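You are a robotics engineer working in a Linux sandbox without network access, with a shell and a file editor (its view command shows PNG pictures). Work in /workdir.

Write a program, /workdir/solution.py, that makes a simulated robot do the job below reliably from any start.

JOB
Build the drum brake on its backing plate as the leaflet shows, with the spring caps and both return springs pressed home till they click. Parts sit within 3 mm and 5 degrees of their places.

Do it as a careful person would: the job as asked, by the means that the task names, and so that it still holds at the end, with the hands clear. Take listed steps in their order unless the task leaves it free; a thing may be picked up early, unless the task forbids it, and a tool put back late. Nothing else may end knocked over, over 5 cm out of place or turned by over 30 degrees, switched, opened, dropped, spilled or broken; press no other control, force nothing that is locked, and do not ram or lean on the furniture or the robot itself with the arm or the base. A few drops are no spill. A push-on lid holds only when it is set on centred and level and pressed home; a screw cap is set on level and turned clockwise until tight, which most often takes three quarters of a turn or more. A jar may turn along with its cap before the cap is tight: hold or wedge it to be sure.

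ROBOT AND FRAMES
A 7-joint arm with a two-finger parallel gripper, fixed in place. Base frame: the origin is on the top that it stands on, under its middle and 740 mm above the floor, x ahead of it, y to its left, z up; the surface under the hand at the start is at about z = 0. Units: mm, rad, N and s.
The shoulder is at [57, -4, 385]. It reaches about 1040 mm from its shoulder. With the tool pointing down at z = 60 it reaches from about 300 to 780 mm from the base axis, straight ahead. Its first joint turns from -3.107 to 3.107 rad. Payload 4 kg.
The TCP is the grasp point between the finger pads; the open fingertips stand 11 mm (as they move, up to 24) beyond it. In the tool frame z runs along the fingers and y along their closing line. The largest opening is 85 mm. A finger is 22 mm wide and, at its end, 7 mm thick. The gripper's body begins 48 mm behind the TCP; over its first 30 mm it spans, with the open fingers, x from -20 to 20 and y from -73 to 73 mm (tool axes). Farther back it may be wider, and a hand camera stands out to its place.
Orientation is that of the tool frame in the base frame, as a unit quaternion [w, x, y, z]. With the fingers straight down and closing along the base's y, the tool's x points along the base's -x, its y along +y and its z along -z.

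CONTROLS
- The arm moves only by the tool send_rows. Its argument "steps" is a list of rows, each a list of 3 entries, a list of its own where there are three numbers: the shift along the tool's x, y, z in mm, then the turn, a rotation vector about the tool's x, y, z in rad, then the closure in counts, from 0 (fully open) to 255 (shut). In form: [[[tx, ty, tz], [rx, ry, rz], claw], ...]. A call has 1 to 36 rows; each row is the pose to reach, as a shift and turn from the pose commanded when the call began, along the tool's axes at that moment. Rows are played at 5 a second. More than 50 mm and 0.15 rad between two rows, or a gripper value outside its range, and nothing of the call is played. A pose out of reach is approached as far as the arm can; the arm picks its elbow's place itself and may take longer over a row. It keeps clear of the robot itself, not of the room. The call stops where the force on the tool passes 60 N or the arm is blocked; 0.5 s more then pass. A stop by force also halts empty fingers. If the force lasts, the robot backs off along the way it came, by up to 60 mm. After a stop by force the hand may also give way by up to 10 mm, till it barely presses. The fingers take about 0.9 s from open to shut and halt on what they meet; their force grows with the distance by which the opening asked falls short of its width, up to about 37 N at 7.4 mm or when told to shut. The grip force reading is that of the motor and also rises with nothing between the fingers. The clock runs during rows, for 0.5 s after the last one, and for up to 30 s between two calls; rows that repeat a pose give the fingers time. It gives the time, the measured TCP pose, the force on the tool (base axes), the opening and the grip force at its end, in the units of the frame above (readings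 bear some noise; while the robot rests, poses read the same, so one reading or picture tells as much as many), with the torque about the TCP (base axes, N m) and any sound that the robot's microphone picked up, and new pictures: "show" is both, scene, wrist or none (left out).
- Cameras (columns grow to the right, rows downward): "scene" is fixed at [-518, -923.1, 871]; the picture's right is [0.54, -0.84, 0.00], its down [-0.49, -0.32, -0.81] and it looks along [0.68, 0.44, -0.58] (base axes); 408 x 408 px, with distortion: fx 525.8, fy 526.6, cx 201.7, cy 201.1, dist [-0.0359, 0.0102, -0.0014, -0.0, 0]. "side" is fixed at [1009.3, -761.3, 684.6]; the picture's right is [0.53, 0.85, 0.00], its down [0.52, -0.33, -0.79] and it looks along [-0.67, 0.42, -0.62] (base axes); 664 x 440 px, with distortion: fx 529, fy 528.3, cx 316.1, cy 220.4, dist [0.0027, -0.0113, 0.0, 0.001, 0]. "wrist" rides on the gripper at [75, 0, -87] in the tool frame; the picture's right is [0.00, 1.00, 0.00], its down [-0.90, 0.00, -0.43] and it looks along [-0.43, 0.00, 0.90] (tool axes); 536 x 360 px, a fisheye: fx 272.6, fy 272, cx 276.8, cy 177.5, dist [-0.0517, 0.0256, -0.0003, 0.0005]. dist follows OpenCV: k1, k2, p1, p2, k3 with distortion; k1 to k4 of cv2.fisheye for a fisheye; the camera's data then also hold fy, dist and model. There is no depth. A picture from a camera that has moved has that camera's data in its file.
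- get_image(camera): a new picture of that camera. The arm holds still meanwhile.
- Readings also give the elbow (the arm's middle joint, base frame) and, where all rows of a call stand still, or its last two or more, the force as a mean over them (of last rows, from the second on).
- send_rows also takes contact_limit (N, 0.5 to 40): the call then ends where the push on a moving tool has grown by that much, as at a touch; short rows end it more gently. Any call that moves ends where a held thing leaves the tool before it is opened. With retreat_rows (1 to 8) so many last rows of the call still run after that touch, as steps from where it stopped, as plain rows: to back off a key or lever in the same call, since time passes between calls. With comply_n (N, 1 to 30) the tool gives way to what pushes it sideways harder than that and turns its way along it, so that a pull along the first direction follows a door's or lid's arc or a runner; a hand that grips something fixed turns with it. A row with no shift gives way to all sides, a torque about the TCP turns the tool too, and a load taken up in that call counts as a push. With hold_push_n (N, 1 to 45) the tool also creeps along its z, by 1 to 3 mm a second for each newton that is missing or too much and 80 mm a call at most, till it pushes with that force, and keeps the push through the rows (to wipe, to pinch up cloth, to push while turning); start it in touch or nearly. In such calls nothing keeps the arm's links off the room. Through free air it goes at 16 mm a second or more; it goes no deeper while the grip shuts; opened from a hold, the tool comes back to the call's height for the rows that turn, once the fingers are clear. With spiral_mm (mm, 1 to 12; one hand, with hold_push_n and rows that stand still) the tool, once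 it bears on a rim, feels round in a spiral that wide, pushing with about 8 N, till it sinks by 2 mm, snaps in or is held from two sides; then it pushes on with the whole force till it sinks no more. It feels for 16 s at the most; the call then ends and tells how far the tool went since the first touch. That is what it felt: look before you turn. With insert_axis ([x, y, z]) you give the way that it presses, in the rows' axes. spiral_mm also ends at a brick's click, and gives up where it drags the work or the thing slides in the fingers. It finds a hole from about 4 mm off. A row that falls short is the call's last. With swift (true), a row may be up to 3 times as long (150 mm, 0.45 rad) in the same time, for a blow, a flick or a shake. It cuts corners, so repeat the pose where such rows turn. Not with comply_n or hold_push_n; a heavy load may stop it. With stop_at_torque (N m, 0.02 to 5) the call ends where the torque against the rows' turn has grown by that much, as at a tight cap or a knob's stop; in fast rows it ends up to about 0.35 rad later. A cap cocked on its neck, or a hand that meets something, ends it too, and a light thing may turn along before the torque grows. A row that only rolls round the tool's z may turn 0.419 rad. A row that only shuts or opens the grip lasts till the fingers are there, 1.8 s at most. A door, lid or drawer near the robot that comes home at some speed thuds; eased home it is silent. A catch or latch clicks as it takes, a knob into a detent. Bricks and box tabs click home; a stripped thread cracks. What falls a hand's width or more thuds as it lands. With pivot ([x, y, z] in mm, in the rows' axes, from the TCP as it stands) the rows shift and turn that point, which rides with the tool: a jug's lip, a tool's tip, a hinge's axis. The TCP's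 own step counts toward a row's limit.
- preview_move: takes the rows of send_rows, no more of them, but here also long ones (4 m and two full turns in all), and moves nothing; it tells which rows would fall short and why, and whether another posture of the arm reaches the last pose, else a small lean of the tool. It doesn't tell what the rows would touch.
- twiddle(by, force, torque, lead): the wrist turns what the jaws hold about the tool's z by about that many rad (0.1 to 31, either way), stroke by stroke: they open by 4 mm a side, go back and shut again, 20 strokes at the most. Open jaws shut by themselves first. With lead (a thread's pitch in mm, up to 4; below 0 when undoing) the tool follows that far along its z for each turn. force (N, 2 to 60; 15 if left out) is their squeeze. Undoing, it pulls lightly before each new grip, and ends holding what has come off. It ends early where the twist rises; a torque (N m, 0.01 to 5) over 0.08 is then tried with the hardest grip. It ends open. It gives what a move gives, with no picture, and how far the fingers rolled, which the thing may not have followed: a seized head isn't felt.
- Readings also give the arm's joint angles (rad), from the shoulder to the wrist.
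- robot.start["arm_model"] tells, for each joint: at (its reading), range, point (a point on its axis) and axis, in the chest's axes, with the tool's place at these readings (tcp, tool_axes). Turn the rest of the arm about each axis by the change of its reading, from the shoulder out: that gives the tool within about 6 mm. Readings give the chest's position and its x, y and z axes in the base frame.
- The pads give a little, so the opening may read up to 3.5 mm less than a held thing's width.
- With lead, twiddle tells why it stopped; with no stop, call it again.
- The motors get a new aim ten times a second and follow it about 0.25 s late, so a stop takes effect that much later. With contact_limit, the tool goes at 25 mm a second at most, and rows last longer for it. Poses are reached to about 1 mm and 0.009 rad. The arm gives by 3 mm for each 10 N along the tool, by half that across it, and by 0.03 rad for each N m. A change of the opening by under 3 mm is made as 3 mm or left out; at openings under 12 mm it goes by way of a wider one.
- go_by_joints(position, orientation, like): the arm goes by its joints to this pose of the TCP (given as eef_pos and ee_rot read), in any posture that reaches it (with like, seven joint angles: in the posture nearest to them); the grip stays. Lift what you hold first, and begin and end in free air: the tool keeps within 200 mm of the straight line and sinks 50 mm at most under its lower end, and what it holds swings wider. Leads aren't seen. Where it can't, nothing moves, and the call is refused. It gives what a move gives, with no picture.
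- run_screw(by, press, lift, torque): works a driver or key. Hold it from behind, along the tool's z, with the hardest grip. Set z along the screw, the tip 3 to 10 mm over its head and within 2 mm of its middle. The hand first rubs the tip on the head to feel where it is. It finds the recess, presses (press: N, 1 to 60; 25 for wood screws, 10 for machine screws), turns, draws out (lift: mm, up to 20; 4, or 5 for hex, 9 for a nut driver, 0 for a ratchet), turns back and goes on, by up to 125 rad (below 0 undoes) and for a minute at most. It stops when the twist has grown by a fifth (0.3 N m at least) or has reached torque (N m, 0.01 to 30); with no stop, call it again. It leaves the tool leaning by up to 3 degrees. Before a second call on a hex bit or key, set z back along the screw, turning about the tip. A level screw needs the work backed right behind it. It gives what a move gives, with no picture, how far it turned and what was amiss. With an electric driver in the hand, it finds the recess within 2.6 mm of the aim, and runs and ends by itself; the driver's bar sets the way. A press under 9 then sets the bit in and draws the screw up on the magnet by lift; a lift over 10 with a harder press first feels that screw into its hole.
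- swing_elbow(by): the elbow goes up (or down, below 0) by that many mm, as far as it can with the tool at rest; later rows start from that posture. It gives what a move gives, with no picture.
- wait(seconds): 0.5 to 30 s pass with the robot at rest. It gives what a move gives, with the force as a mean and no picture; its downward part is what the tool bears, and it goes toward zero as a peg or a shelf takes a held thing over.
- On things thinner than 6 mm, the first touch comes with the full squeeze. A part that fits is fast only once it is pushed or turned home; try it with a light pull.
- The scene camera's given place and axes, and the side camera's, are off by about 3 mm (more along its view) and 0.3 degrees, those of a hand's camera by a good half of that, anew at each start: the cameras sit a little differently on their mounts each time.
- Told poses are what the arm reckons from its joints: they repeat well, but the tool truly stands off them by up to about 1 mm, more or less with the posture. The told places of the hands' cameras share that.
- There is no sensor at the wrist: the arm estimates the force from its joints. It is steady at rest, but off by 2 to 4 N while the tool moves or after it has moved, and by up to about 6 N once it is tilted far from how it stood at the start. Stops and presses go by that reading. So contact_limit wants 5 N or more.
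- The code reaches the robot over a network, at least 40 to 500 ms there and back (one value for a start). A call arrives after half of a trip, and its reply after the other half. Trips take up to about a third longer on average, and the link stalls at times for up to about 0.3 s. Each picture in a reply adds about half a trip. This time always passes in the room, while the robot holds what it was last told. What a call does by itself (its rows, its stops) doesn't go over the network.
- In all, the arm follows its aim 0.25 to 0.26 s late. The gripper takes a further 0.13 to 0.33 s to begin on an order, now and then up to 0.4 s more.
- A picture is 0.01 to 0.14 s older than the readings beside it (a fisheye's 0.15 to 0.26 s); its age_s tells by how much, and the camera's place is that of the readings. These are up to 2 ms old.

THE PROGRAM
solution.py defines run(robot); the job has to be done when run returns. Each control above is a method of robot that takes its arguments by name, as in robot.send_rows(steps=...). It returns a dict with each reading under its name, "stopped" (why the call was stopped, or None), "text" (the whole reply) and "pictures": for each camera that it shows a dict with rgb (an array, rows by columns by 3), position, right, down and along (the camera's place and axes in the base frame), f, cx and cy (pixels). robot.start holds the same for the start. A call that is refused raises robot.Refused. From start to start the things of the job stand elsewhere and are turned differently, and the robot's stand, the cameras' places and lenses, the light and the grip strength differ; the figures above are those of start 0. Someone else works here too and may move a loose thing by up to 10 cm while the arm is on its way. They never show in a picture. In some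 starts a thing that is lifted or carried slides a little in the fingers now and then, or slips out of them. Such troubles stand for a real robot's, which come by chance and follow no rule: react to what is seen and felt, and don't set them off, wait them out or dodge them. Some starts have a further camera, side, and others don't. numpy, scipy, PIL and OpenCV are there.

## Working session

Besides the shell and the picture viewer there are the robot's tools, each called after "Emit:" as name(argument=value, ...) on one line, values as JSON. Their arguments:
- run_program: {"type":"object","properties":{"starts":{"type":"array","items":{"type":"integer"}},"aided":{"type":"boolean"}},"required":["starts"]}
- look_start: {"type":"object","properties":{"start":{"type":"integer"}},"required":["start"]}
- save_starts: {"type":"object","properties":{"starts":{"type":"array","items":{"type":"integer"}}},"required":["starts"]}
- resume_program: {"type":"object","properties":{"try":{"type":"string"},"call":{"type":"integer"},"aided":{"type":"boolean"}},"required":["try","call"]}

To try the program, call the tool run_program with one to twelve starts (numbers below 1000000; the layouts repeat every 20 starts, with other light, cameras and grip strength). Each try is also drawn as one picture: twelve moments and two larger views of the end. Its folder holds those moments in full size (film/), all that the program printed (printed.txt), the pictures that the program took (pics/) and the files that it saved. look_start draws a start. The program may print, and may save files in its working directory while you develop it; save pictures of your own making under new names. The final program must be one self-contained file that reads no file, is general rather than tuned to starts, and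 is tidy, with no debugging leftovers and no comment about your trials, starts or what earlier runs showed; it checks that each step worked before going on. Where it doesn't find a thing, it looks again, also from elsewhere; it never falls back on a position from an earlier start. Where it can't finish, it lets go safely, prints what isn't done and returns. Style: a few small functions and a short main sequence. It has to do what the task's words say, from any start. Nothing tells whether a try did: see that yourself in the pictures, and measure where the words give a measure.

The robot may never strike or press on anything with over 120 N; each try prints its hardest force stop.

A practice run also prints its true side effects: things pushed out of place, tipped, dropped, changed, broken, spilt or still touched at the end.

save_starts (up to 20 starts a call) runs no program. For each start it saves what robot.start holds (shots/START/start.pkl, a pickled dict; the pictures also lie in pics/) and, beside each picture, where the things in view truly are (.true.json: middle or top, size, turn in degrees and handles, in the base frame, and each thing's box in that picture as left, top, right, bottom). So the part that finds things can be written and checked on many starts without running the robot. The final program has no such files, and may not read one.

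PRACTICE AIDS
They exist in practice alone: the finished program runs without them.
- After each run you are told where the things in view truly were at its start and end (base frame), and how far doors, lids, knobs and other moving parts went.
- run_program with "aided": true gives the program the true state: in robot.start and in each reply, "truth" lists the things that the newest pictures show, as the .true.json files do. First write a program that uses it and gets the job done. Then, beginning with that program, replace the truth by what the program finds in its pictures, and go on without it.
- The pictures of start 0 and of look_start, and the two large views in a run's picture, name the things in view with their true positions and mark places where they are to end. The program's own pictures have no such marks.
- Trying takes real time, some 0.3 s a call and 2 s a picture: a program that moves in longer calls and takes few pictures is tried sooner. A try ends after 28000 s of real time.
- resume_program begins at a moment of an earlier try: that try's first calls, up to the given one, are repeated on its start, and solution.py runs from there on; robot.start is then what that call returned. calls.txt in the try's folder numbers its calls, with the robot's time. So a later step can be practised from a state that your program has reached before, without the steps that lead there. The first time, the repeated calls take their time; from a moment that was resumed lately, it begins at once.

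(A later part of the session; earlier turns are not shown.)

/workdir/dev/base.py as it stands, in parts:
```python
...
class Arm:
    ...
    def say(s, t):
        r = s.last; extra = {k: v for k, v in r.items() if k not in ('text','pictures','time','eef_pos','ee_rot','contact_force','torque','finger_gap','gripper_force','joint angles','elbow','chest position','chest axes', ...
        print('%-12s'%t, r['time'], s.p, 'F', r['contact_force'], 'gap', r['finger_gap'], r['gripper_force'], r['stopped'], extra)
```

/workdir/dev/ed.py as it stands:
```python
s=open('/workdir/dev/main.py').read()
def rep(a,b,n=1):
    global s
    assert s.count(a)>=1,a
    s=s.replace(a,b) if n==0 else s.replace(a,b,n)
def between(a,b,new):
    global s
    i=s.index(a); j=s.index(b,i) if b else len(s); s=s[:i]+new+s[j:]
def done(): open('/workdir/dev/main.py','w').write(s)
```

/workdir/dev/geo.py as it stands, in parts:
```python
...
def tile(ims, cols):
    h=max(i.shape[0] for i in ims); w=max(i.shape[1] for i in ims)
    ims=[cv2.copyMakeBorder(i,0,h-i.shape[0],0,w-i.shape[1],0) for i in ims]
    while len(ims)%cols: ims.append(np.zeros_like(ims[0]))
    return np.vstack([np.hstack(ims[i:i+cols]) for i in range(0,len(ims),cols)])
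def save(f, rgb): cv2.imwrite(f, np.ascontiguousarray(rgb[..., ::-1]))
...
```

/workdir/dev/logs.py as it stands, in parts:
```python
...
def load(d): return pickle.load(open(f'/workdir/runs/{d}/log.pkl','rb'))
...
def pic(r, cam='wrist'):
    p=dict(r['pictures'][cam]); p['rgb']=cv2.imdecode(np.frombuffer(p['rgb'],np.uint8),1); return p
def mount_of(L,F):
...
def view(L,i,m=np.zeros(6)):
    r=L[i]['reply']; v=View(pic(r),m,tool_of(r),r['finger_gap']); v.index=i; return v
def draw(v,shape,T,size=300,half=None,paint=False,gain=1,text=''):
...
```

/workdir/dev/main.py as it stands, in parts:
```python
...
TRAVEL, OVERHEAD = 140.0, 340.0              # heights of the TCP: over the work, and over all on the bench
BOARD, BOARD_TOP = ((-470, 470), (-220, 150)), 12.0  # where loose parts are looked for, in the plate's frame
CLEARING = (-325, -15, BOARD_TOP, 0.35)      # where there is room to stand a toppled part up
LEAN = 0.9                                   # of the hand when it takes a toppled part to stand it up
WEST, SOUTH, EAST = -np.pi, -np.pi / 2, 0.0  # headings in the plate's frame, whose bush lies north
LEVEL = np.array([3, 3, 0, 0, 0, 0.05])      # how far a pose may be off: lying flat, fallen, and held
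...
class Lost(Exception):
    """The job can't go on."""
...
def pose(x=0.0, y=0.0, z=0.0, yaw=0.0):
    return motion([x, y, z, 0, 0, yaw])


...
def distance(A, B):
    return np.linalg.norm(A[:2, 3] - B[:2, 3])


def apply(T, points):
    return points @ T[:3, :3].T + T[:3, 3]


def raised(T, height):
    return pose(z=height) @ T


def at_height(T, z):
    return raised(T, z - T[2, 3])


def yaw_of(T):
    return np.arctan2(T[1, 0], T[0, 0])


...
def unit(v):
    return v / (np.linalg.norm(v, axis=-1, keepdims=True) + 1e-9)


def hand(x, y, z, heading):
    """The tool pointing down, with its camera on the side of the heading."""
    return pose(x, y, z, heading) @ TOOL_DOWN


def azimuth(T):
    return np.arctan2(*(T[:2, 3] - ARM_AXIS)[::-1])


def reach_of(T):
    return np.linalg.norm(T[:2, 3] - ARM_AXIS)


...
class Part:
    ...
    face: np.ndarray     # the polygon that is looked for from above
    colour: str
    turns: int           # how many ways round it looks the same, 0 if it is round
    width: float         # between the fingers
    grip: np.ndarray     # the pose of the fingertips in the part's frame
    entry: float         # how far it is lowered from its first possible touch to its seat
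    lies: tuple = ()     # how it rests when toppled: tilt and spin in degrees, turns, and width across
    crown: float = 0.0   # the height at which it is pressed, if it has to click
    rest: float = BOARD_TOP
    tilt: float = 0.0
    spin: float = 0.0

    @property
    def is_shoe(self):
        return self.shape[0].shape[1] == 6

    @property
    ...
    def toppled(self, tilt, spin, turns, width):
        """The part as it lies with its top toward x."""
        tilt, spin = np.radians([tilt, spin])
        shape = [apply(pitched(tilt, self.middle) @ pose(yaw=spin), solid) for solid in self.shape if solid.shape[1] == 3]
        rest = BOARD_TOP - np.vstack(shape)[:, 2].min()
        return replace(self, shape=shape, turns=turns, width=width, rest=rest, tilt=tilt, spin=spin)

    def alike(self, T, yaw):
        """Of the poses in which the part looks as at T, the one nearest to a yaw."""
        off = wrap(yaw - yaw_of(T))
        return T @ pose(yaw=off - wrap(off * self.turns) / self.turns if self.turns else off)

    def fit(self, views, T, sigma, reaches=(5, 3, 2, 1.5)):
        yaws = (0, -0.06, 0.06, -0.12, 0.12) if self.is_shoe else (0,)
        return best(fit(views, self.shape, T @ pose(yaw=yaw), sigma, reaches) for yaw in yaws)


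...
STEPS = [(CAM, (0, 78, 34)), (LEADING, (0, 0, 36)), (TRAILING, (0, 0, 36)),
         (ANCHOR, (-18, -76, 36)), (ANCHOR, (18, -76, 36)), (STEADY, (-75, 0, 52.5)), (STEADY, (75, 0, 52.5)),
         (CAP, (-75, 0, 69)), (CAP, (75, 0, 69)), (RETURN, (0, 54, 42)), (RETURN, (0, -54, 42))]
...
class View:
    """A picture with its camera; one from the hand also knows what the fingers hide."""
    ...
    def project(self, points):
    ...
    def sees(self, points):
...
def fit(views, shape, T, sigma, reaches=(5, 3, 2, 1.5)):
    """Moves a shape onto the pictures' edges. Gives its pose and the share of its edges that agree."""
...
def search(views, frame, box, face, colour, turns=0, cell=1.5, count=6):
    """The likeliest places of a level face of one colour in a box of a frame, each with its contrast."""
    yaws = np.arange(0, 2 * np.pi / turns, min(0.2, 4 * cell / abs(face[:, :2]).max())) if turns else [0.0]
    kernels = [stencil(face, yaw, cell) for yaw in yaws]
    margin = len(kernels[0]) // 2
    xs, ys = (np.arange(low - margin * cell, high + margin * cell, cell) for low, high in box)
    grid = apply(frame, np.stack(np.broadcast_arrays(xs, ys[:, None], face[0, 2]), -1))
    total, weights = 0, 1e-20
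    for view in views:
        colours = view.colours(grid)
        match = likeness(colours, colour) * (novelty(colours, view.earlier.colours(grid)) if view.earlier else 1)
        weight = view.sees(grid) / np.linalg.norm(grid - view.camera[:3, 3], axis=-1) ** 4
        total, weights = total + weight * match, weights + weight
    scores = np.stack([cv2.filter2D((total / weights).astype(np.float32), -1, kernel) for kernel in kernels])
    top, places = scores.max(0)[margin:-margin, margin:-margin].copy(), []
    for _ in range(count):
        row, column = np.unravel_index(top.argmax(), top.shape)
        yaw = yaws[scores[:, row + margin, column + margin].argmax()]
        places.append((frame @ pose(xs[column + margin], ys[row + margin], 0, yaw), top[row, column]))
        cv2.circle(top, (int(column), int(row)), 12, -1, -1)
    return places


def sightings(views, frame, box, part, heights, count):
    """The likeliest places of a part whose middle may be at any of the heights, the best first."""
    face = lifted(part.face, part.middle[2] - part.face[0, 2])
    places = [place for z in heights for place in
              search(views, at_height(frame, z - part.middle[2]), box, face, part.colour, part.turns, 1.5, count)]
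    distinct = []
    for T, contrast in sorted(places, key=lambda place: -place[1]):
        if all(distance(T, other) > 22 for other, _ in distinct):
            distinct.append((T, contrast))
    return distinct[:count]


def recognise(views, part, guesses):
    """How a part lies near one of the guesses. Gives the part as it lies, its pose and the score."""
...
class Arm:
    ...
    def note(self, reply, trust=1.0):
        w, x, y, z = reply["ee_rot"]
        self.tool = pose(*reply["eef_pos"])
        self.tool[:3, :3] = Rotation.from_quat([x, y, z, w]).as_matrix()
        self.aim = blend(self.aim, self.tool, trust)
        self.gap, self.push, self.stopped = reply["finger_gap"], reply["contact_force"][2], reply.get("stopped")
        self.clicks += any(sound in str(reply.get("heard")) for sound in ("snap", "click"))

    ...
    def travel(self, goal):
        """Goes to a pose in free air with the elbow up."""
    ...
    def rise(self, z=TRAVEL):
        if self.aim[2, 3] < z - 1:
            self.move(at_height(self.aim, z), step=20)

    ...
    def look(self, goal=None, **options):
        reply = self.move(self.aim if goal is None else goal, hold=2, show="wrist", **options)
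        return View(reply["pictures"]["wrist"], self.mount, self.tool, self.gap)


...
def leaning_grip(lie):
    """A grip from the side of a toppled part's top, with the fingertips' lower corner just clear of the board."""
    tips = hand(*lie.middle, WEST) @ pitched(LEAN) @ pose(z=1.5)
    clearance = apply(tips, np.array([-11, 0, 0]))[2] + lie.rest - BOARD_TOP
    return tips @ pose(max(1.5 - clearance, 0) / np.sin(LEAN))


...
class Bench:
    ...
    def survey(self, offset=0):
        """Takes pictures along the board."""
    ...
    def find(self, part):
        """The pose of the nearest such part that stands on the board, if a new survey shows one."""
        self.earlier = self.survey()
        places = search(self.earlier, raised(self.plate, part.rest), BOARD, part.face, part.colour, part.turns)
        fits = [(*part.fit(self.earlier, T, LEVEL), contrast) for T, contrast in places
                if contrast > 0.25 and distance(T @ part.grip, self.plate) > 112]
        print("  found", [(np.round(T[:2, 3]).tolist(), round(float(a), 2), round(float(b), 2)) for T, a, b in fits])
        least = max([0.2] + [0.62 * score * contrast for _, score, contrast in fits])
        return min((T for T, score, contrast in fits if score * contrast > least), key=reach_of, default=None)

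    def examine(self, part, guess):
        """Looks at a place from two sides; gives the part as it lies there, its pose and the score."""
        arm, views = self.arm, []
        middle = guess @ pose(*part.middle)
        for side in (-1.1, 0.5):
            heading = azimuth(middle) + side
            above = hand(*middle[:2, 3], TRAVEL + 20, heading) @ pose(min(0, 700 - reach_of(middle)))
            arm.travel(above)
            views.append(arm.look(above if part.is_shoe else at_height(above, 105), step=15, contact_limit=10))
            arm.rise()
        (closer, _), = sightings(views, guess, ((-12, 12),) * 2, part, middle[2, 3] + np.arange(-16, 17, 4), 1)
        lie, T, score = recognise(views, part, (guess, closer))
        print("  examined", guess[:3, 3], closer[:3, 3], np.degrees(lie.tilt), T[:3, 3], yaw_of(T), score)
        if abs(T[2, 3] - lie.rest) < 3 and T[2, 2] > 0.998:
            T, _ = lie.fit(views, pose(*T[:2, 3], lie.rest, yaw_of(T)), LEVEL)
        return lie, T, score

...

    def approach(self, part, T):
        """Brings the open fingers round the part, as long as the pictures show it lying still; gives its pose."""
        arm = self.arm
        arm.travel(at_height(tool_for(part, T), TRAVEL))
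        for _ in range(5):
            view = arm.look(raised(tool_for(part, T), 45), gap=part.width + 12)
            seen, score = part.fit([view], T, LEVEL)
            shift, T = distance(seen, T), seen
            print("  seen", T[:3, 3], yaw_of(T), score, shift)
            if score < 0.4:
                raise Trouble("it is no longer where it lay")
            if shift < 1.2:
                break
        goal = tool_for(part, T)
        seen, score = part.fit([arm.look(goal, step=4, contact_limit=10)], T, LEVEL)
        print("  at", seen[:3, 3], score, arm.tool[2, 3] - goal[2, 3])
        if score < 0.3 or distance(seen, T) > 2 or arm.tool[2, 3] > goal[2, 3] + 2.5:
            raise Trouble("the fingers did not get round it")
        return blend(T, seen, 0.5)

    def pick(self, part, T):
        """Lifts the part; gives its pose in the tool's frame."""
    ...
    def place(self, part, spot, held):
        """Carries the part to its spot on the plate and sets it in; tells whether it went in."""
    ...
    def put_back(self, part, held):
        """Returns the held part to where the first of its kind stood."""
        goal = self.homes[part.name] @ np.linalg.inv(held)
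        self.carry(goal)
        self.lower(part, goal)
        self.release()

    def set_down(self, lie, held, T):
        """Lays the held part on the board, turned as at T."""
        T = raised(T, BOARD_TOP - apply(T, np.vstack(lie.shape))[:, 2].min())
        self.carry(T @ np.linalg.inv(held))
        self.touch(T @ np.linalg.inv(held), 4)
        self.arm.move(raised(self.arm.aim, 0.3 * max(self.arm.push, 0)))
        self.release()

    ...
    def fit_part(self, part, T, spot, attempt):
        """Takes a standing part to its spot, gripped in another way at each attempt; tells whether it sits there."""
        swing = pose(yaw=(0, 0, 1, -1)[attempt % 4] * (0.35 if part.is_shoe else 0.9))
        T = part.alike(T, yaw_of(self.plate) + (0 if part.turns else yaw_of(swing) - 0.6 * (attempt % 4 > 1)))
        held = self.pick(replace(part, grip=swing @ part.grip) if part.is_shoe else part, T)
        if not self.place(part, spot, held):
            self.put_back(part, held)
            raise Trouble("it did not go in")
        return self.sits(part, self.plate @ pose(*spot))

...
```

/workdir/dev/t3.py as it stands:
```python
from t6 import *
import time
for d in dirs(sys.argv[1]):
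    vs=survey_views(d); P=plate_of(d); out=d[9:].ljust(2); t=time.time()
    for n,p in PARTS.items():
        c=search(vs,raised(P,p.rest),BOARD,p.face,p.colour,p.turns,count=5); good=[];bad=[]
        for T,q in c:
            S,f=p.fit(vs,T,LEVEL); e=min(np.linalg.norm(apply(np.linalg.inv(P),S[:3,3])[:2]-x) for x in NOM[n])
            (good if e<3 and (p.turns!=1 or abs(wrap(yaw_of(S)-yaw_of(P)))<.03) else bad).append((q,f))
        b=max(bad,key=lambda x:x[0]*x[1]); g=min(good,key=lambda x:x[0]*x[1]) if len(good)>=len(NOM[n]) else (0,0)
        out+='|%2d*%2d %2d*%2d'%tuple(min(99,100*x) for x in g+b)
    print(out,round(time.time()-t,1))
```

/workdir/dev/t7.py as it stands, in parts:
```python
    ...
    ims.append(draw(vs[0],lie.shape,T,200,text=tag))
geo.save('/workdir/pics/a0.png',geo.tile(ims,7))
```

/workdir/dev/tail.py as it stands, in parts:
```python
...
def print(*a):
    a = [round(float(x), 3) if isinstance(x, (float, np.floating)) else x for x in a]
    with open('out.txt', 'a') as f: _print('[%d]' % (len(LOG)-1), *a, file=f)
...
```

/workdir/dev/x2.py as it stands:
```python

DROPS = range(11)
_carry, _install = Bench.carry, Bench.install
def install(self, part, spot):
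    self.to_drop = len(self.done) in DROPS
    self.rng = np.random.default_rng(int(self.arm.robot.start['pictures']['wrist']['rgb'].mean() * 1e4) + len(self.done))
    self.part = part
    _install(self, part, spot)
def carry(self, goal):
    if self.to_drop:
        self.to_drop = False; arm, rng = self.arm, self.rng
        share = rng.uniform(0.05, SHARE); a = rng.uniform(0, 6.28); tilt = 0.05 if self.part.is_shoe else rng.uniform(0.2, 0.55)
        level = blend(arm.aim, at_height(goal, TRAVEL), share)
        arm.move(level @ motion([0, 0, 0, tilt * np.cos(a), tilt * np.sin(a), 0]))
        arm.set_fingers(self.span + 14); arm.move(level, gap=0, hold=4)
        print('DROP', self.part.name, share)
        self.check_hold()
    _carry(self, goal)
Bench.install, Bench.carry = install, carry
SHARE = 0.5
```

```bash
cd /workdir; cut -c1-200 runs/012_start26/out.txt | head -70; cut -c1-200 runs/012_start27/out.txt | head -50
```

```text
[3] plate [ 370.86 -342.53    0.  ] -0.002 0.816
[9] mount [ 2.43 -1.14  1.1   1.63 -0.88 -1.85] [ 369.7  -345.11   -0.  ] 0.0 0.873
[9] == brake cam
[15]   found [([676.0, -260.0], 0.88, 0.88), ([516.0, -211.0], 0.34, 0.63), ([695.0, -324.0], 0.5, 0.62), ([644.0, -323.0], 0.44, 0.62), ([531.0, -211.0], 0.31, 0.52), ([325.0, -216.0], 0.25, 0.51)]
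[17]   seen [ 674.66 -259.75   12.  ] -0.009 0.906 1.102
[18]   at [ 674.48 -260.05   12.  ] 0.859 -0.198
[19]   gap 12.1
[23]    HEARD thud
[24] DROP brake cam 0.186
[24] brake cam: it slipped out of the fingers; looking again
[30]   sighted [([660.0, -282.0, -6.0], 0.7), ([651.0, -304.0, 42.0], 0.67), ([614.0, -303.0, 42.0], 0.2), ([498.0, -217.0, 30.0], 0.18)]
[36]   examined [ 660.19 -281.56   -6.  ] [ 659.2  -286.88   -2.  ] 104.0 [ 658.63 -287.27   -6.78] -0.77 0.65
[38]   seen [ 658.15 -284.98   -5.52] -0.708 0.507 2.562
[39]   seen [ 658.26 -284.67   -5.52] -0.713 0.528 0.327
[40]   at [ 656.58 -284.71   -5.52] 0.42 5.182
[40] brake cam: the fingers did not get round it; looking again
[47]   sighted [([660.0, -282.0, -6.0], 0.7), ([651.0, -304.0, 42.0], 0.67), ([500.0, -217.0, 30.0], 0.22), ([612.0, -304.0, 42.0], 0.2)]
[53]   examined [ 660.19 -281.56   -6.  ] [ 659.2  -286.88   -2.  ] 104.0 [ 658.76 -287.32   -6.19] -0.767 0.631
[55]   seen [ 658.78 -287.06   -5.52] -0.741 0.486 0.278
[56]   at [ 658.61 -286.77   -5.52] 0.5 -0.034
[57]   gap 38.1
[63]   touch [0.31 1.29 0.1 ] 2.1
[73]   sighted [([53.0, -372.0, 42.0], 0.7), ([27.0, -366.0, -6.0], 0.39), ([506.0, -226.0, 42.0], 0.24), ([707.0, -318.0, 6.0], 0.21)]
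[79]   examined [  52.7  -371.67   42.  ] [  44.63 -372.07   26.  ] 180.0 [  42.4  -366.52   22.51] 2.117 0.325
[85]   examined [  27.2  -365.68   -6.  ] [  38.55 -361.49    6.  ] 104.0 [  44.2  -359.29   -5.66] 0.333 0.701
[87]   seen [  45.5  -359.44   -5.52] 0.319 0.545 1.303
[88]   seen [  45.8  -359.68   -5.52] 0.301 0.571 0.385
[89]   at [  45.69 -359.63   -5.52] 0.532 6.943
[89] brake cam: the fingers did not get round it; looking again
[96]   sighted [([53.0, -370.0, 42.0], 0.68), ([27.0, -366.0, -6.0], 0.35), ([498.0, -226.0, 42.0], 0.24), ([707.0, -318.0, 6.0], 0.18)]
[102]   examined [  52.7  -370.17   42.  ] [  45.26 -371.93   26.  ] 180.0 [  42.55 -366.1    22.69] 2.175 0.311
[108]   examined [  27.2  -365.68   -6.  ] [  38.55 -361.49    6.  ] 180.0 [  44.48 -359.94   -7.63] -0.484 0.485
[114]   examined [ 498.17 -226.09   42.  ] [ 487.68 -226.4    54.  ] 0.0 [ 498.36 -228.65   42.32] 1.157 0.282
[120]   examined [ 706.69 -317.55    6.  ] [ 700.08 -318.66    2.  ] 180.0 [ 700.09 -320.14   -9.41] -2.41 0.507
[122]   seen [ 700.79 -318.13   -9.41] 0.772 0.298 2.131
[122] brake cam: it is no longer where it lay; looking again
[129]   sighted [([50.0, -364.0, 18.0], 0.68), ([27.0, -366.0, -6.0], 0.34), ([498.0, -217.0, 30.0], 0.19), ([701.0, -321.0, 18.0], 0.18)]
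[135]   examined [  49.7  -364.17   18.  ] [  45.33 -359.8     2.  ] 104.0 [  44.82 -358.03   -8.02] 0.355 0.705
[137]   seen [  45.75 -359.55   -5.52] 0.276 0.571 1.521
[138]   seen [  45.39 -359.47   -5.52] 0.286 0.581 0.377
[139]   at [  45.33 -359.01   -5.52] 0.755 6.843
[139] brake cam: the fingers did not get round it; looking again
[146]   sighted [([50.0, -364.0, 18.0], 0.69), ([27.0, -366.0, -6.0], 0.36), ([506.0, -226.0, 42.0], 0.26), ([503.0, -199.0, 6.0], 0.19)]
[152]   examined [  49.7  -364.17   18.  ] [  45.33 -359.8     2.  ] 104.0 [  44.7  -358.55   -7.45] 0.345 0.568
[154]   seen [  45.8  -359.42   -5.52] 0.296 0.506 1.451
[155]   seen [  45.34 -359.69   -5.52] 0.306 0.493 0.532
[156]   at [  45.6  -359.33   -5.52] 0.638 6.843
[156] brake cam: the fingers did not get round it; looking again
[163]   sighted [([48.0, -364.0, 18.0], 0.68), ([23.0, -363.0, -18.0], 0.33), ([504.0, -226.0, 42.0], 0.22), ([707.0, -316.0, 6.0], 0.17)]
[169]   examined [  48.2  -364.18   18.  ] [  45.9  -360.03    2.  ] 104.0 [  44.92 -358.02   -8.07] 0.342 0.603
[171]   seen [  45.31 -358.88   -5.52] 0.313 0.481 1.203
[172]   seen [  45.72 -359.51   -5.52] 0.306 0.539 0.749
[173]   at [  45.49 -359.11   -5.52] 0.656 7.543
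[173] brake cam: the fingers did not get round it; looking again
[180]   sighted [([53.0, -372.0, 42.0], 0.68), ([27.0, -366.0, -6.0], 0.37), ([506.0, -226.0, 42.0], 0.25), ([497.0, -201.0, 6.0], 0.22)]
[186]   examined [  52.7  -371.67   42.  ] [  44.63 -372.07   26.  ] 180.0 [  42.24 -366.51   22.13] 2.124 0.309
[192]   examined [  27.2  -365.68   -6.  ] [  39.11 -362.33    6.  ] 104.0 [  43.28 -359.78   -4.91] 1.826 0.516
[194]   seen [  43.29 -359.07   -5.52] 1.887 0.529 0.472
[195]   at [  41.31 -360.36   -5.52] 0.256 6.882
[195] brake cam: the fingers did not get round it; looking again
[202]   sighted [([54.0, -370.0, 42.0], 0.7), ([29.0, -364.0, -6.0], 0.39), ([504.0, -226.0, 42.0], 0.22), ([701.0, -322.0, 18.0], 0.18)]
[208]   examined [  54.2  -370.17   42.  ] [  41.53 -367.73   26.  ] 104.0 [  58.71 -371.03   35.35] -1.225 0.345
[214]   examined [  28.7  -364.18   -6.  ] [  40.61 -360.83    6.  ] 104.0 [  46.59 -357.56   -5.22] 0.368 0.654
[216]   seen [  47.62 -357.58   -5.52] 0.337 0.532 1.008
[217]   at [  47.67 -357.46   -5.52] 0.511 9.143
[217] brake cam: the fingers did not get round it; looking again
[224]   sighted [([54.0, -370.0, 42.0], 0.7), ([29.0, -364.0, -6.0], 0.38), ([506.0, -226.0, 42.0], 0.22), ([705.0, -316.0, 6.0], 0.18)]
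[230]   examined [  54.2  -370.17   42.  ] [  41.53 -367.73   26.  ] 104.0 [  58.59 -371.04   35.16] -1.229 0.339
[236]   examined [  28.7  -364.18   -6.  ] [  40.61 -360.83    6.  ] 104.0 [  44.85 -357.16   -5.47] 1.806 0.422
[242]   examined [ 505.67 -226.09   42.  ] [ 495.22 -227.9    58.  ] 0.0 [ 505.02 -227.42   39.1 ] 1.259 0.264
[3] plate [ 368.35 -345.62   -0.  ] -0.001 0.867
[9] mount [-0.54 -0.43 -1.78 -2.12 -1.24 -0.12] [ 368.88 -345.46   -0.  ] 0.001 0.863
[9] == brake cam
[15]   found [([674.0, -260.0], 0.82, 0.87), ([704.0, -483.0], 0.22, 0.66), ([694.0, -325.0], 0.49, 0.58), ([643.0, -325.0], 0.5, 0.56), ([704.0, -438.0], 0.13, 0.43)]
[17]   seen [ 673.97 -260.75   12.  ] -0.013 0.865 0.53
[18]   at [ 674.07 -260.39   12.  ] 0.814 0.203
[19]   gap 11.8
[24] DROP brake cam 0.469
[24] brake cam: it slipped out of the fingers; looking again
[30]   sighted [([527.0, -228.0, 6.0], 0.68), ([538.0, -255.0, 42.0], 0.4), ([497.0, -249.0, 30.0], 0.36), ([709.0, -484.0, -6.0], 0.19)]
[36]   examined [ 527.3  -227.86    6.  ] [ 529.22 -240.08    6.  ] 90.0 [ 526.99 -230.49   -2.55] 1.706 0.623
[38]   seen [ 527.86 -230.42   -1.  ] 1.677 0.732 0.646
[39]   at [ 527.78 -230.48   -1.  ] 0.711 0.201
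[40]   gap 11.8
[46]   touch [ 0.04 -0.14 -0.2 ] -0.2
[56]   sighted [([35.0, -365.0, 6.0], 0.66), ([694.0, -475.0, 42.0], 0.19), ([8.0, -363.0, -18.0], 0.17), ([652.0, -316.0, 6.0], 0.16)]
[62]   examined [  35.39 -364.67    6.  ] [  40.24 -361.14    6.  ] 90.0 [  42.88 -361.01   -1.17] 0.327 0.748
[64]   seen [  43.16 -360.91   -1.  ] 0.326 0.613 0.333
[65]   at [  42.93 -360.85   -1.  ] 0.704 4.603
[65] brake cam: the fingers did not get round it; looking again
[72]   sighted [([35.0, -365.0, 6.0], 0.68), ([694.0, -477.0, 42.0], 0.2), ([706.0, -321.0, 6.0], 0.18), ([470.0, -219.0, 42.0], 0.18)]
[78]   examined [  35.39 -364.67    6.  ] [  40.24 -361.14    6.  ] 90.0 [  42.91 -361.04   -1.49] 0.326 0.734
[80]   seen [  43.  -361.3   -1. ] 0.327 0.651 0.173
[81]   at [  42.81 -361.23   -1.  ] 0.688 4.703
[81] brake cam: the fingers did not get round it; looking again
[88]   sighted [([35.0, -365.0, 6.0], 0.67), ([713.0, -487.0, -18.0], 0.18), ([694.0, -477.0, 42.0], 0.17), ([8.0, -363.0, -18.0], 0.17)]
[94]   examined [  35.39 -364.67    6.  ] [  41.12 -362.35   10.  ] 90.0 [  43.19 -360.86   -2.28] 0.33 0.748
[96]   seen [  43.46 -360.55   -1.  ] 0.34 0.629 0.929
[97]   at [  42.79 -360.73   -1.  ] 0.684 4.903
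[97] brake cam: the fingers did not get round it; looking again
[104]   sighted [([35.0, -365.0, 6.0], 0.67), ([11.0, -363.0, -18.0], 0.22), ([694.0, -477.0, 42.0], 0.2), ([715.0, -486.0, -18.0], 0.18)]
[110]   examined [  35.39 -364.67    6.  ] [  40.24 -361.14    6.  ] 90.0 [  42.84 -360.93   -1.46] 0.321 0.717
[112]   seen [  42.99 -360.88   -1.  ] 0.346 0.619 0.302
[113]   at [  42.75 -360.95   -1.  ] 0.713 4.703
[113] brake cam: the fingers did not get round it; looking again
[120]   sighted [([35.0, -365.0, 6.0], 0.69), ([694.0, -477.0, 42.0], 0.2), ([713.0, -487.0, -18.0], 0.19), ([58.0, -359.0, 18.0], 0.17)]
[126]   examined [  35.39 -364.67    6.  ] [  40.24 -361.14    6.  ] 90.0 [  43.29 -360.91   -2.08] 0.323 0.695
[128]   seen [  42.91 -360.75   -1.  ] 0.36 0.734 0.604
[129]   at [  42.79 -361.04   -1.  ] 0.713 5.903
[129] brake cam: the fingers did not get round it; looking again
[136]   sighted [([35.0, -365.0, 6.0], 0.7), ([10.0, -363.0, -18.0], 0.2), ([694.0, -475.0, 42.0], 0.2), ([61.0, -368.0, 30.0], 0.18)]
[142]   examined [  35.39 -364.67    6.  ] [  40.24 -361.14    6.  ] 90.0 [  43.07 -361.04   -1.64] 0.34 0.717
[144]   seen [  43.46 -360.73   -1.  ] 0.358 0.597 0.67
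[145]   at [  43.05 -360.78   -1.  ] 0.722 5.403
[145] brake cam: the fingers did not get round it; looking again
[152]   sighted [([35.0, -365.0, 6.0], 0.68), ([694.0, -477.0, 42.0], 0.2), ([713.0, -487.0, -18.0], 0.19), ([61.0, -368.0, 30.0], 0.17)]
[158]   examined [  35.39 -364.67    6.  ] [  40.24 -361.14    6.  ] 90.0 [  42.97 -361.03   -1.47] 0.328 0.724
[160]   seen [  43.17 -361.2    -1.  ] 0.355 0.677 0.268
[161]   at [  43.28 -361.44   -1.  ] 0.762 6.903
[161] brake cam: the fingers did not get round it; looking again
```

```bash
cd /workdir/dev; cat > sh.py <<'E'
from logs import *
# usage: sh.py dir i j ... : whole pictures; prints calls
d=sys.argv[1]; L,F=load(d); ims=[]
for a in sys.argv[2:]:
    i=int(a); e=L[i]; r=e['reply']
    print(i,e['where'][:3],np.array(r['eef_pos']),np.array(r['contact_force']),r['finger_gap'],r.get('stopped'),np.array(r['joint angles']))
    if r.get('pictures'):
        im=pic(r)['rgb'].copy(); cv2.putText(im,str(i),(5,20),0,.6,(255,255,0),2); ims.append(im)
geo.save('/workdir/pics/a0.png',geo.tile(ims,3))
E
python sh.py 012_start27 63 64 65 66 58 61; cp ../pics/a0.png ../pics/a1.png; python sh.py 012_start26 35 39 40 56 89 84; python - <<'E'
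from logs import *
L,F=load('012_start27')
for i in (63,64,65): 
    print(L[i]['reply']['text'][:600]); print([t for t in L[i]['reply'].get('truth',[]) if t['name']=='brake cam'])
E
```

```text
63 ['travel:471', 'approach:616', 'pick:636'] [  59.9 -355.1  140. ] [-2.7 -0.9 -2.4] 84.7 None [-0.34  1.06  0.77  2.17  0.43  0.46 -2.33]
64 ['move:461', 'look:483', 'approach:618'] [  59.6 -355.1   84. ] [-1.  -0.5  0.2] 24.1 None [-0.38  1.2   0.7   2.12  0.41  0.39 -2.41]
65 ['move:461', 'look:483', 'approach:627'] [  57.7 -355.    43.9] [-2.5 -0.5 -0.5] 24.1 stopped in row 14: the force on the tool changed by as much as was asked; the commanded pose now lies on the row's line, as far along as the tool got [-0.38  1.32  0.67  2.07  0.36  0.35 -2.44]
66 ['move:461', 'rise:477', 'survey:563'] [  57.3 -355.1  140.2] [-3.2 -1.2 -2. ] 24.1 None [-0.36  1.06  0.76  2.16  0.44  0.47 -2.34]
58 ['move:461', 'look:483', 'examine:588'] [  35.4 -364.4  104.8] [0.6 1.8 0.4] 84.7 None [-1.68  0.68 -0.05  2.13  0.09  0.33 -1.19]
61 ['move:461', 'look:483', 'examine:588'] [  36.  -364.6  104.6] [0.8 1.7 1.2] 84.7 None [-1.82  0.7  -0.25  2.13  0.49  0.35  0.02]
35 ['move:461', 'look:483', 'examine:588'] [ 659.9 -281.5  104.6] [ 0.   2.1 -1.5] 84.9 None [-0.35  1.15  0.24  0.91 -0.24  1.11  0.62]
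39 ['move:461', 'look:483', 'approach:618'] [ 658.  -284.1   86.3] [-0.6  1.3 -1.4] 38.4 None [-0.33  1.18  0.33  0.92 -0.34  1.09 -0.1 ]
40 ['move:461', 'look:483', 'approach:627'] [ 658.4 -284.2   46.7] [-0.4  0.   1. ] 38.4 stopped in row 14: the force on the tool changed by as much as was asked; the commanded pose now lies on the row's line, as far along as the tool got [-0.33  1.24  0.31  0.91 -0.35  1.04 -0.1 ]
56 ['move:461', 'look:483', 'approach:627'] [ 653.3 -282.8   40.3] [-1.9  1.2  0.2] 50.8 None [-0.29  1.25  0.41  0.95 -0.47  1.02 -1.63]
89 ['move:461', 'look:483', 'approach:627'] [  59.2 -355.2   44. ] [-0.3 -0.9  3.8] 38.1 stopped in row 13: the force on the tool changed by as much as was asked; the commanded pose now lies on the row's line, as far along as the tool got [-0.39  1.31  0.66  2.06  0.34  0.37 -2.42]
84 ['move:461', 'look:483', 'examine:588'] [  27.3 -364.3  104.8] [-2.6  0.5  0. ] 84.9 None [-1.73  0.69 -0.09  2.13  0.16  0.34  0.35]
time: 209.7
eef_pos: [59.9, -355.1, 140.0]
ee_rot: [-0.43, -0.148, 0.888, -0.073]
contact_force: [-2.7, -0.9, -2.4]
torque: [0.24, -0.07, -0.3]
finger_gap: 84.7
gripper_force: 0.1
joint angles: [-0.344, 1.063, 0.766, 2.168, 0.428, 0.459, -2.328]
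elbow: [406.0, -131.0, 585.9]
chest position: [-0.1, -0.1, 384.8]
chest axes: [[1.0, 0.0, 0.0], [0.0, 1.0, 0.0], [0.0, 0.0, 1.0]]
[{'name': 'brake cam', 'centre': [37.0, -364.0, 25.0], 'size': [22.0, 26.0, 37.0], 'yaw': -70.0, 'tilt': 90, 'foot_top_z': [12.0, 38.0]}]
time: 211.7
eef_pos: [59.6, -355.1, 84.0]
ee_rot: [-0.429, -0.145, 0.889, -0.069]
contact_force: [-1.0, -0.5, 0.2]
mean force: [-1.25, -0.67, -0.41]
torque: [0.36, -0.29, -0.39]
finger_gap: 24.1
gripper_force: 0.1
joint angles: [-0.38, 1.204, 0.696, 2.119, 0.408, 0.393, -2.409]
elbow: [423.9, -153.1, 532.0]
joints allow a turn about the tool's z of: [2.094, -6.283]
chest position: [-0.1, -0.1, 384.8]
chest axes: [[1.0, 0.0, 0.0], [0.0, 1.0, 0.0], [0.0, 0.0, 1.0]]
[{'name': 'brake cam', 'centre': [37.0, -364.0, 25.0], 'size': [22.0, 26.0, 37.0], 'yaw': -70.0, 'tilt': 90, 'foot_top_z': [12.0, 38.0]}]
time: 215.5
eef_pos: [57.7, -355.0, 43.9]
ee_rot: [-0.433, -0.142, 0.887, -0.071]
contact_force: [-2.5, -0.5, -0.5]
mean force: [-4.18, -0.87, 9.81]
torque: [0.23, -0.21, -0.23]
finger_gap: 24.1
gripper_force: 0.3
joint angles: [-0.382, 1.321, 0.67, 2.072, 0.36, 0.354, -2.438]
elbow: [437.1, -159.0, 484.9]
joints allow a turn about the tool's z of: [2.094, -6.283]
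chest position: [-0.1, -0.1, 384.8]
chest axes: [[1.0, 0.0, 0.0], [0.0, 1.0, 0.0], [0.0, 0.0, 1.0]]
stopped in row 14: the force on the tool changed by as much as was asked; the commanded pose now lies on the row's line, as far along
[{'name': 'brake cam', 'centre': [37.0, -364.0, 25.0], 'size': [22.0, 26.0, 37.0], 'yaw': -70.0, 'tilt': 90, 'foot_top_z': [12.0, 38.0]}]
```

View /workdir/pics/a1.png

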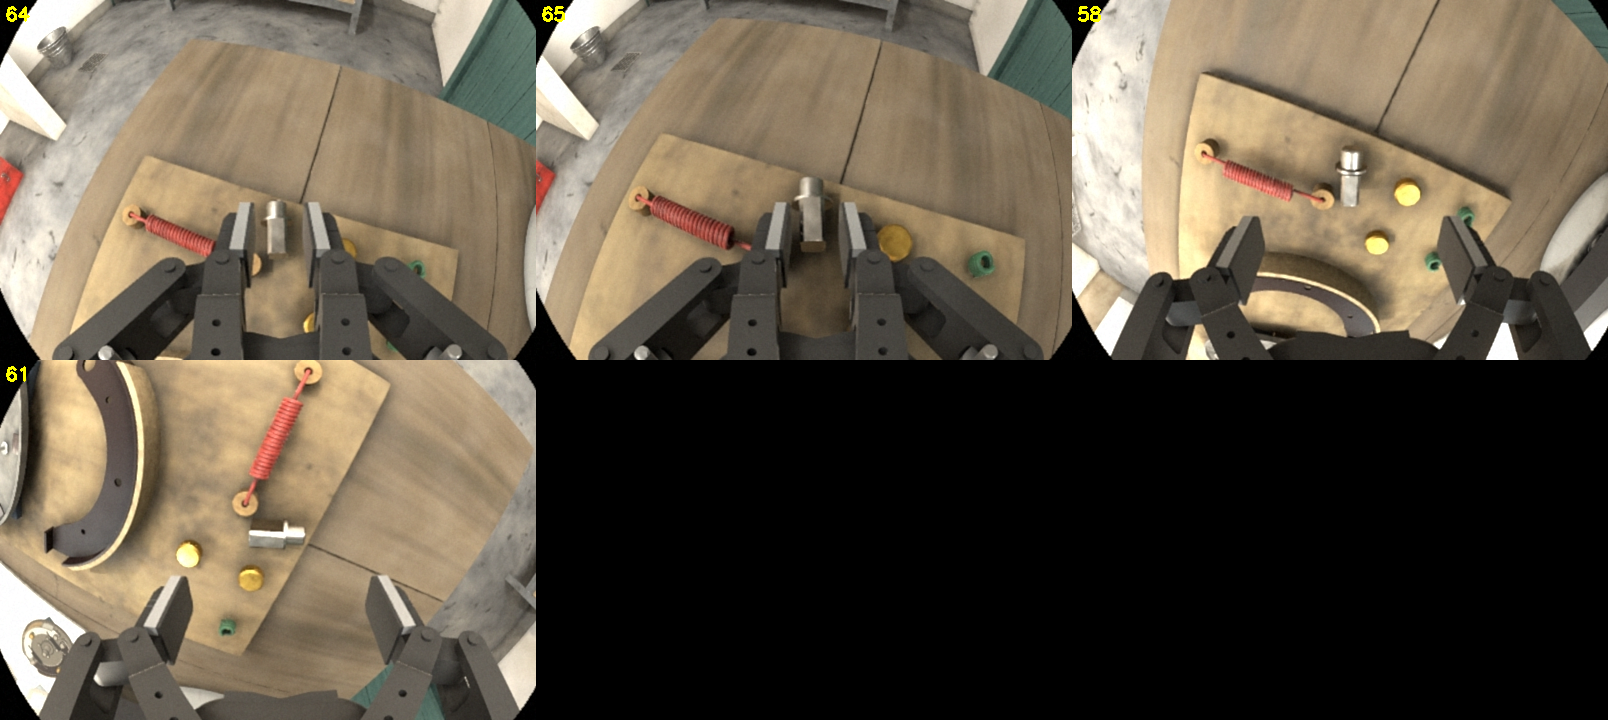

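View /workdir/pics/a0.png

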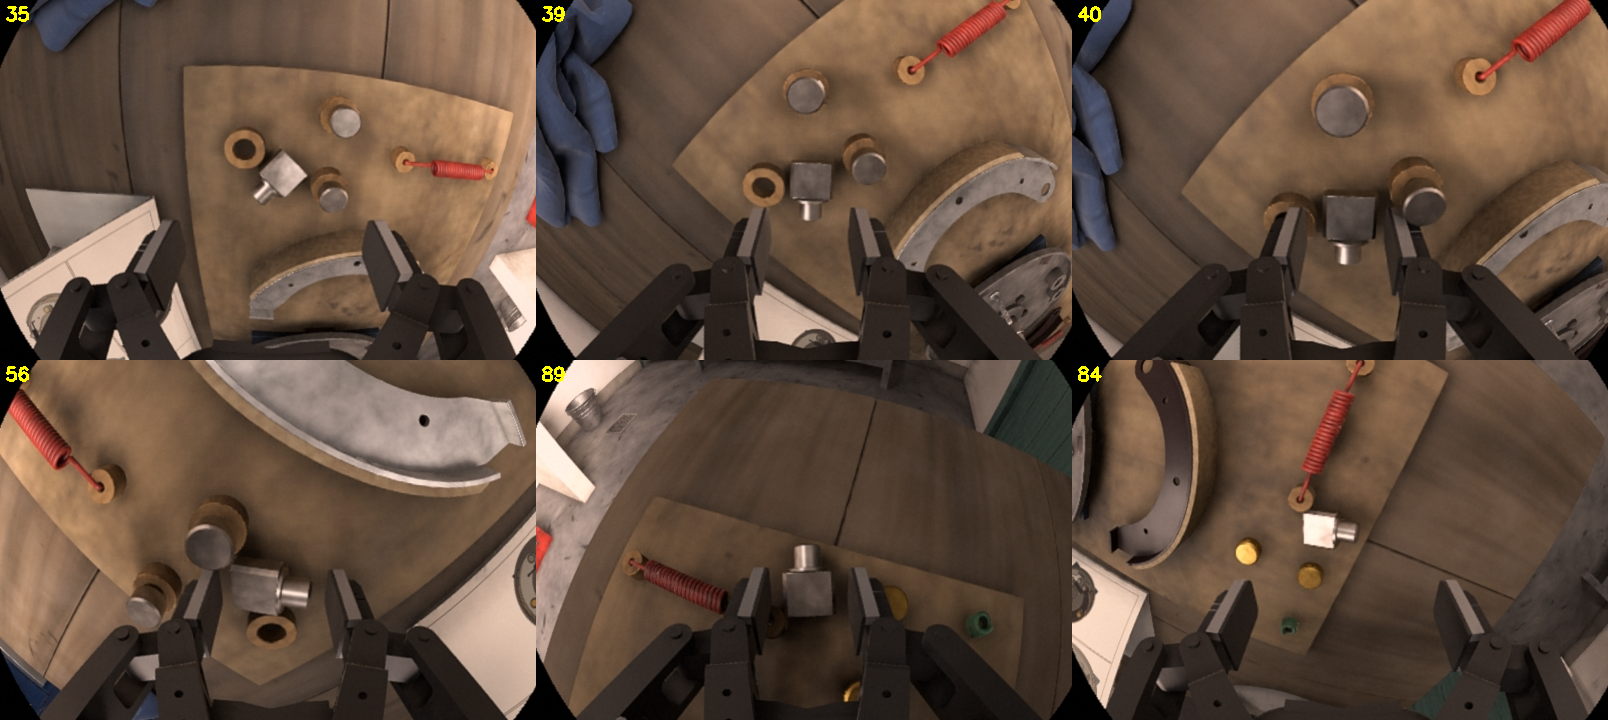

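```bash
cd /workdir/dev; python - <<'E'
from logs import *
import json
ims=[]
for i in range(20):
    s=pickle.load(open(f'../shots/{i}/start.pkl','rb'))
    P=pose(370,-345) if s['pictures']['side']['position'][1]<0 else pose(395,320,0,np.pi/2)
    seen={}
    for f in glob.glob(f'../shots/{i}/pics/*.true.json'):
        d=json.load(open(f))
        for t in (d if isinstance(d,list) else d['things']):
            if not any(k in t['name'] for k in ('cam','shoe','pin','spring','plate','board')): seen[t['name']]=(apply(np.linalg.inv(P),np.array(t['centre']))[:2].round().tolist(), round(t.get('yaw',0)-np.degrees(yaw_of(P))))
    print(i,seen)
    v=View(s['pictures']['side']); xs,ys=np.arange(-700,700,4.),np.arange(450,-300,-4.)
    g=apply(P,np.stack(np.broadcast_arrays(xs,ys[:,None],0),-1)); im=cv2.remap(v.picture['rgb'],v.project(g).astype(np.float32),None,1)
    cv2.circle(im,((700-420)//4,(450+20)//4),8,(255,0,255)); ims.append(im)
geo.save('../pics/a0.png',geo.tile(ims,4))
E
```

```text
0 {'brake leaflet': ([103.0, 294.0], 0), 'blue shorts': ([504.0, 190.0], 0)}
1 {'brake leaflet': ([51.0, 259.0], 1)}
2 {'brake leaflet': ([50.0, 262.0], -4), 'blue shorts': ([504.0, 190.0], -90)}
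3 {'brake leaflet': ([36.0, 272.0], -3), 'blue shorts': ([504.0, 190.0], -90)}
4 {}
5 {}
6 {}
7 {}
8 {}
9 {'brake leaflet': ([75.0, 288.0], -8)}
10 {}
11 {'brake leaflet': ([63.0, 265.0], 6)}
12 {'brake leaflet': ([119.0, 266.0], 1)}
13 {}
14 {}
15 {'brake leaflet': ([114.0, 253.0], -2)}
16 {'brake leaflet': ([37.0, 259.0], 0)}
17 {'brake leaflet': ([91.0, 292.0], -12)}
18 {'brake leaflet': ([61.0, 283.0], 2)}
19 {'brake leaflet': ([78.0, 290.0], 7)}
```

View /workdir/pics/a0.png

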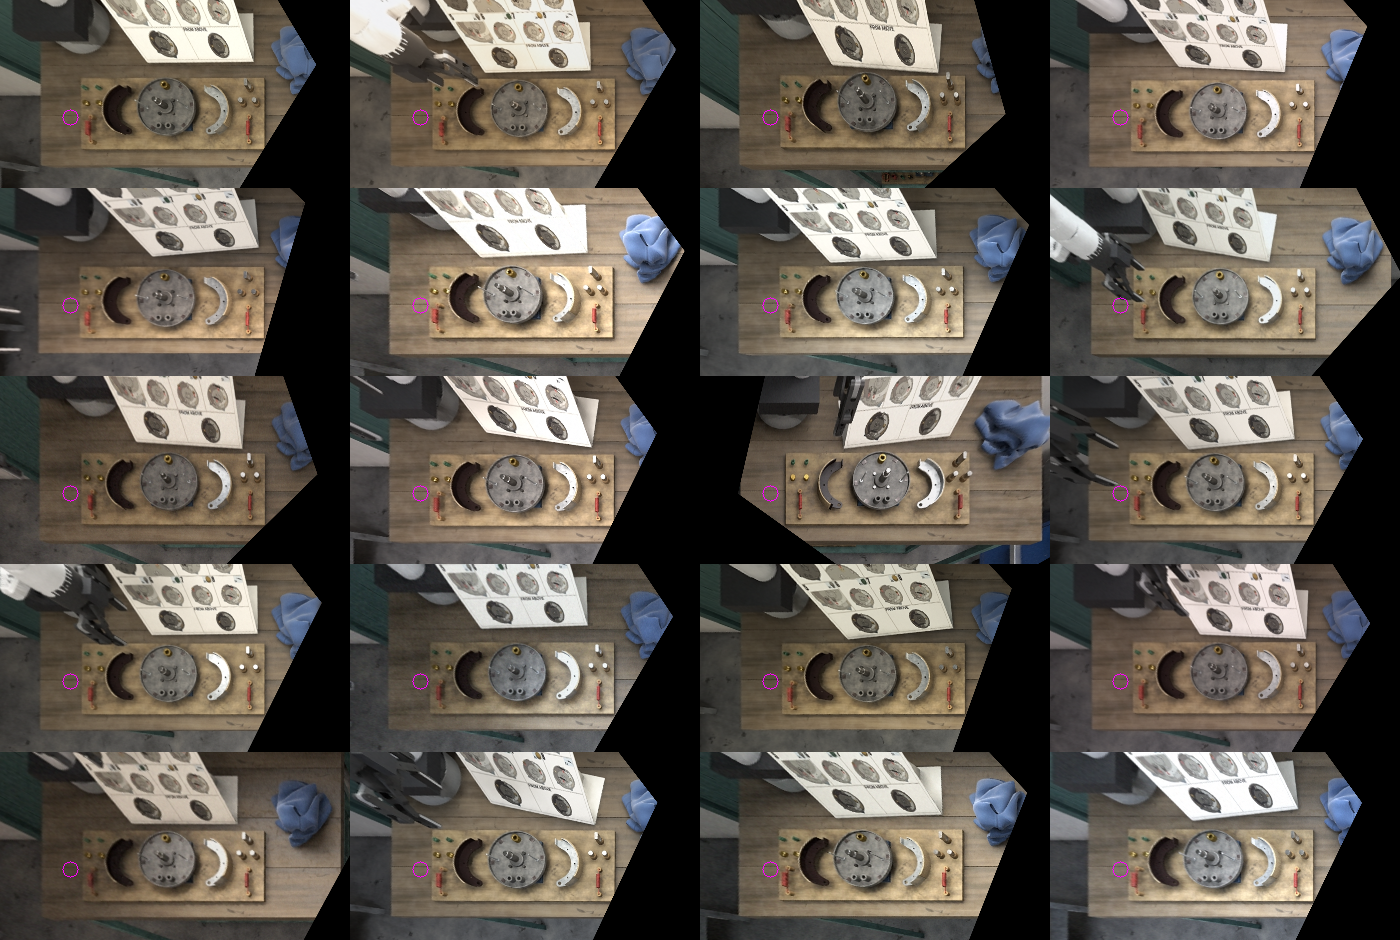

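```bash
cd /workdir/dev; python - <<'E'
from ed import *
between("BOARD, BOARD_TOP =","LEAN = 0.9",'''BENCH = ((-500, 470), (-220, 150))           # where loose parts are looked for, in the plate's frame
FLOORS = TABLE, BOARD, PLATE, WEB = 0.0, 12.0, 34.0, 52.5  # heights of what a part may rest on
CLEARING = (-435, -20, TABLE, 0.35)          # beside the board, where there is room to stand a part up
''')
rep("rest: float = BOARD_TOP","rest: float = 0.0    # of its frame over what it rests on")
rep("rest = BOARD_TOP - np.vstack(shape)[:, 2].min()","rest = -np.vstack(shape)[:, 2].min()")
rep("24, 13)","24, 1)")
rep(" + lie.rest - BOARD_TOP"," + lie.rest")
rep("raised(self.plate, part.rest), BOARD, part.face","raised(self.plate, BOARD + part.rest), BENCH, part.face")
rep("raised(T, BOARD_TOP - apply","raised(T, TABLE - apply")
rep("Lays the held part on the board","Lays the held part on the table")
rep("just clear of the board","just clear of the table")
rep("weight = view.sees(grid) / np.linalg.norm(grid - view.camera[:3, 3], axis=-1) ** 4","weight = view.sees(grid) * unit(grid - view.camera[:3, 3])[..., 2] ** 4")
rep("def sightings(views, frame, box, part, heights, count):","def sightings(views, frame, box, part, step, count):")
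rep("may be at any of the heights, the best first","may be at any height, the best first")
rep("for z in heights for place in","for z in np.arange(8, 72, step) for place in")
between("    def examine(self","    def approach(self",'''    def examine(self, part, guess, surveyed, turn):
        """Looks at a place from two sides; gives the part as it lies there, its pose and the score."""
        arm, views = self.arm, []
        middle = guess @ pose(*part.middle)
        for side in (-1.1, 0.5):
            above = hand(*middle[:2, 3], TRAVEL + 20, azimuth(middle) + side + turn) @ pose(min(0, 700 - reach_of(middle)))
            arm.travel(above)
            views.append(arm.look(above if part.is_shoe else at_height(above, 105), step=15, contact_limit=10))
            arm.rise()
        (closer, contrast), = sightings(views + surveyed, guess, ((-40, 40),) * 2, part, 4, 1)
        lie, T, score = recognise(views, part, (guess, closer))
        print("  examined", guess[:3, 3], closer[:3, 3], contrast, np.degrees(lie.tilt), T[:3, 3], yaw_of(T), score)
        for floor in FLOORS:
            if abs(T[2, 3] - lie.rest - floor) < 3 and T[2, 2] > 0.998:
                T, _ = lie.fit(views, pose(*T[:2, 3], lie.rest + floor, yaw_of(T)), LEVEL)
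        return lie, T, score

    def locate(self, part):
        """Seeks a part that may lie anywhere and anyhow: first where something has changed, then from elsewhere."""
        fitted = [self.plate @ pose(*spot) for other, spot in STEPS[:len(self.done)] if other is part]
        for offset, turn, least in ((0, 0, 0.5), (0, -0.5, 0.42), (-60, 0.4, 0.6), (40, 0, 0.6)):
            views = self.survey(offset)
            for view, earlier in zip(views, self.earlier):
                view.earlier = None if offset else earlier
            places = [place for place in sightings(views, self.plate, BENCH, part, 12, 5)
                      if all(distance(place[0], seat) > 15 for seat in fitted)]
            print("  sighted", [(np.round(T[:3, 3]).tolist(), round(float(a), 2)) for T, a in places])
            for guess, contrast in places[:3]:
                if contrast > max(0.1, 0.5 * places[0][1]):
                    lie, T, score = self.examine(part, guess, views, turn)
                    if score > least and all(distance(T, seat) > 10 for seat in fitted):
                        return lie, T
        raise Lost(f"the {part.name} was not found")

''')
rep("goal = self.homes[part.name] @ np.linalg.inv(held)","goal = part.alike(self.homes[part.name], yaw_of(self.arm.aim @ held)) @ np.linalg.inv(held)")
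between('        swing = pose(yaw=(0, 0, 1, -1)',"        if not self.place(",'''        way = (0, 0, 1, -1)[attempt % 4]
        T = part.alike(T, yaw_of(self.plate) + (0.4 if part.turns else (0, -1.57, -0.78)[way]))
        held = self.pick(replace(part, grip=pose(yaw=0.35 * way) @ part.grip) if part.is_shoe else part, T)
''')
done()
E
sed -i 's/raised(P,p.rest),BOARD/raised(P,BOARD+p.rest),BENCH/' t3.py
cd ..; cat dev/main.py dev/tail.py dev/x2.py > solution.py; python -c "import solution"
```

```text
(no output)
```

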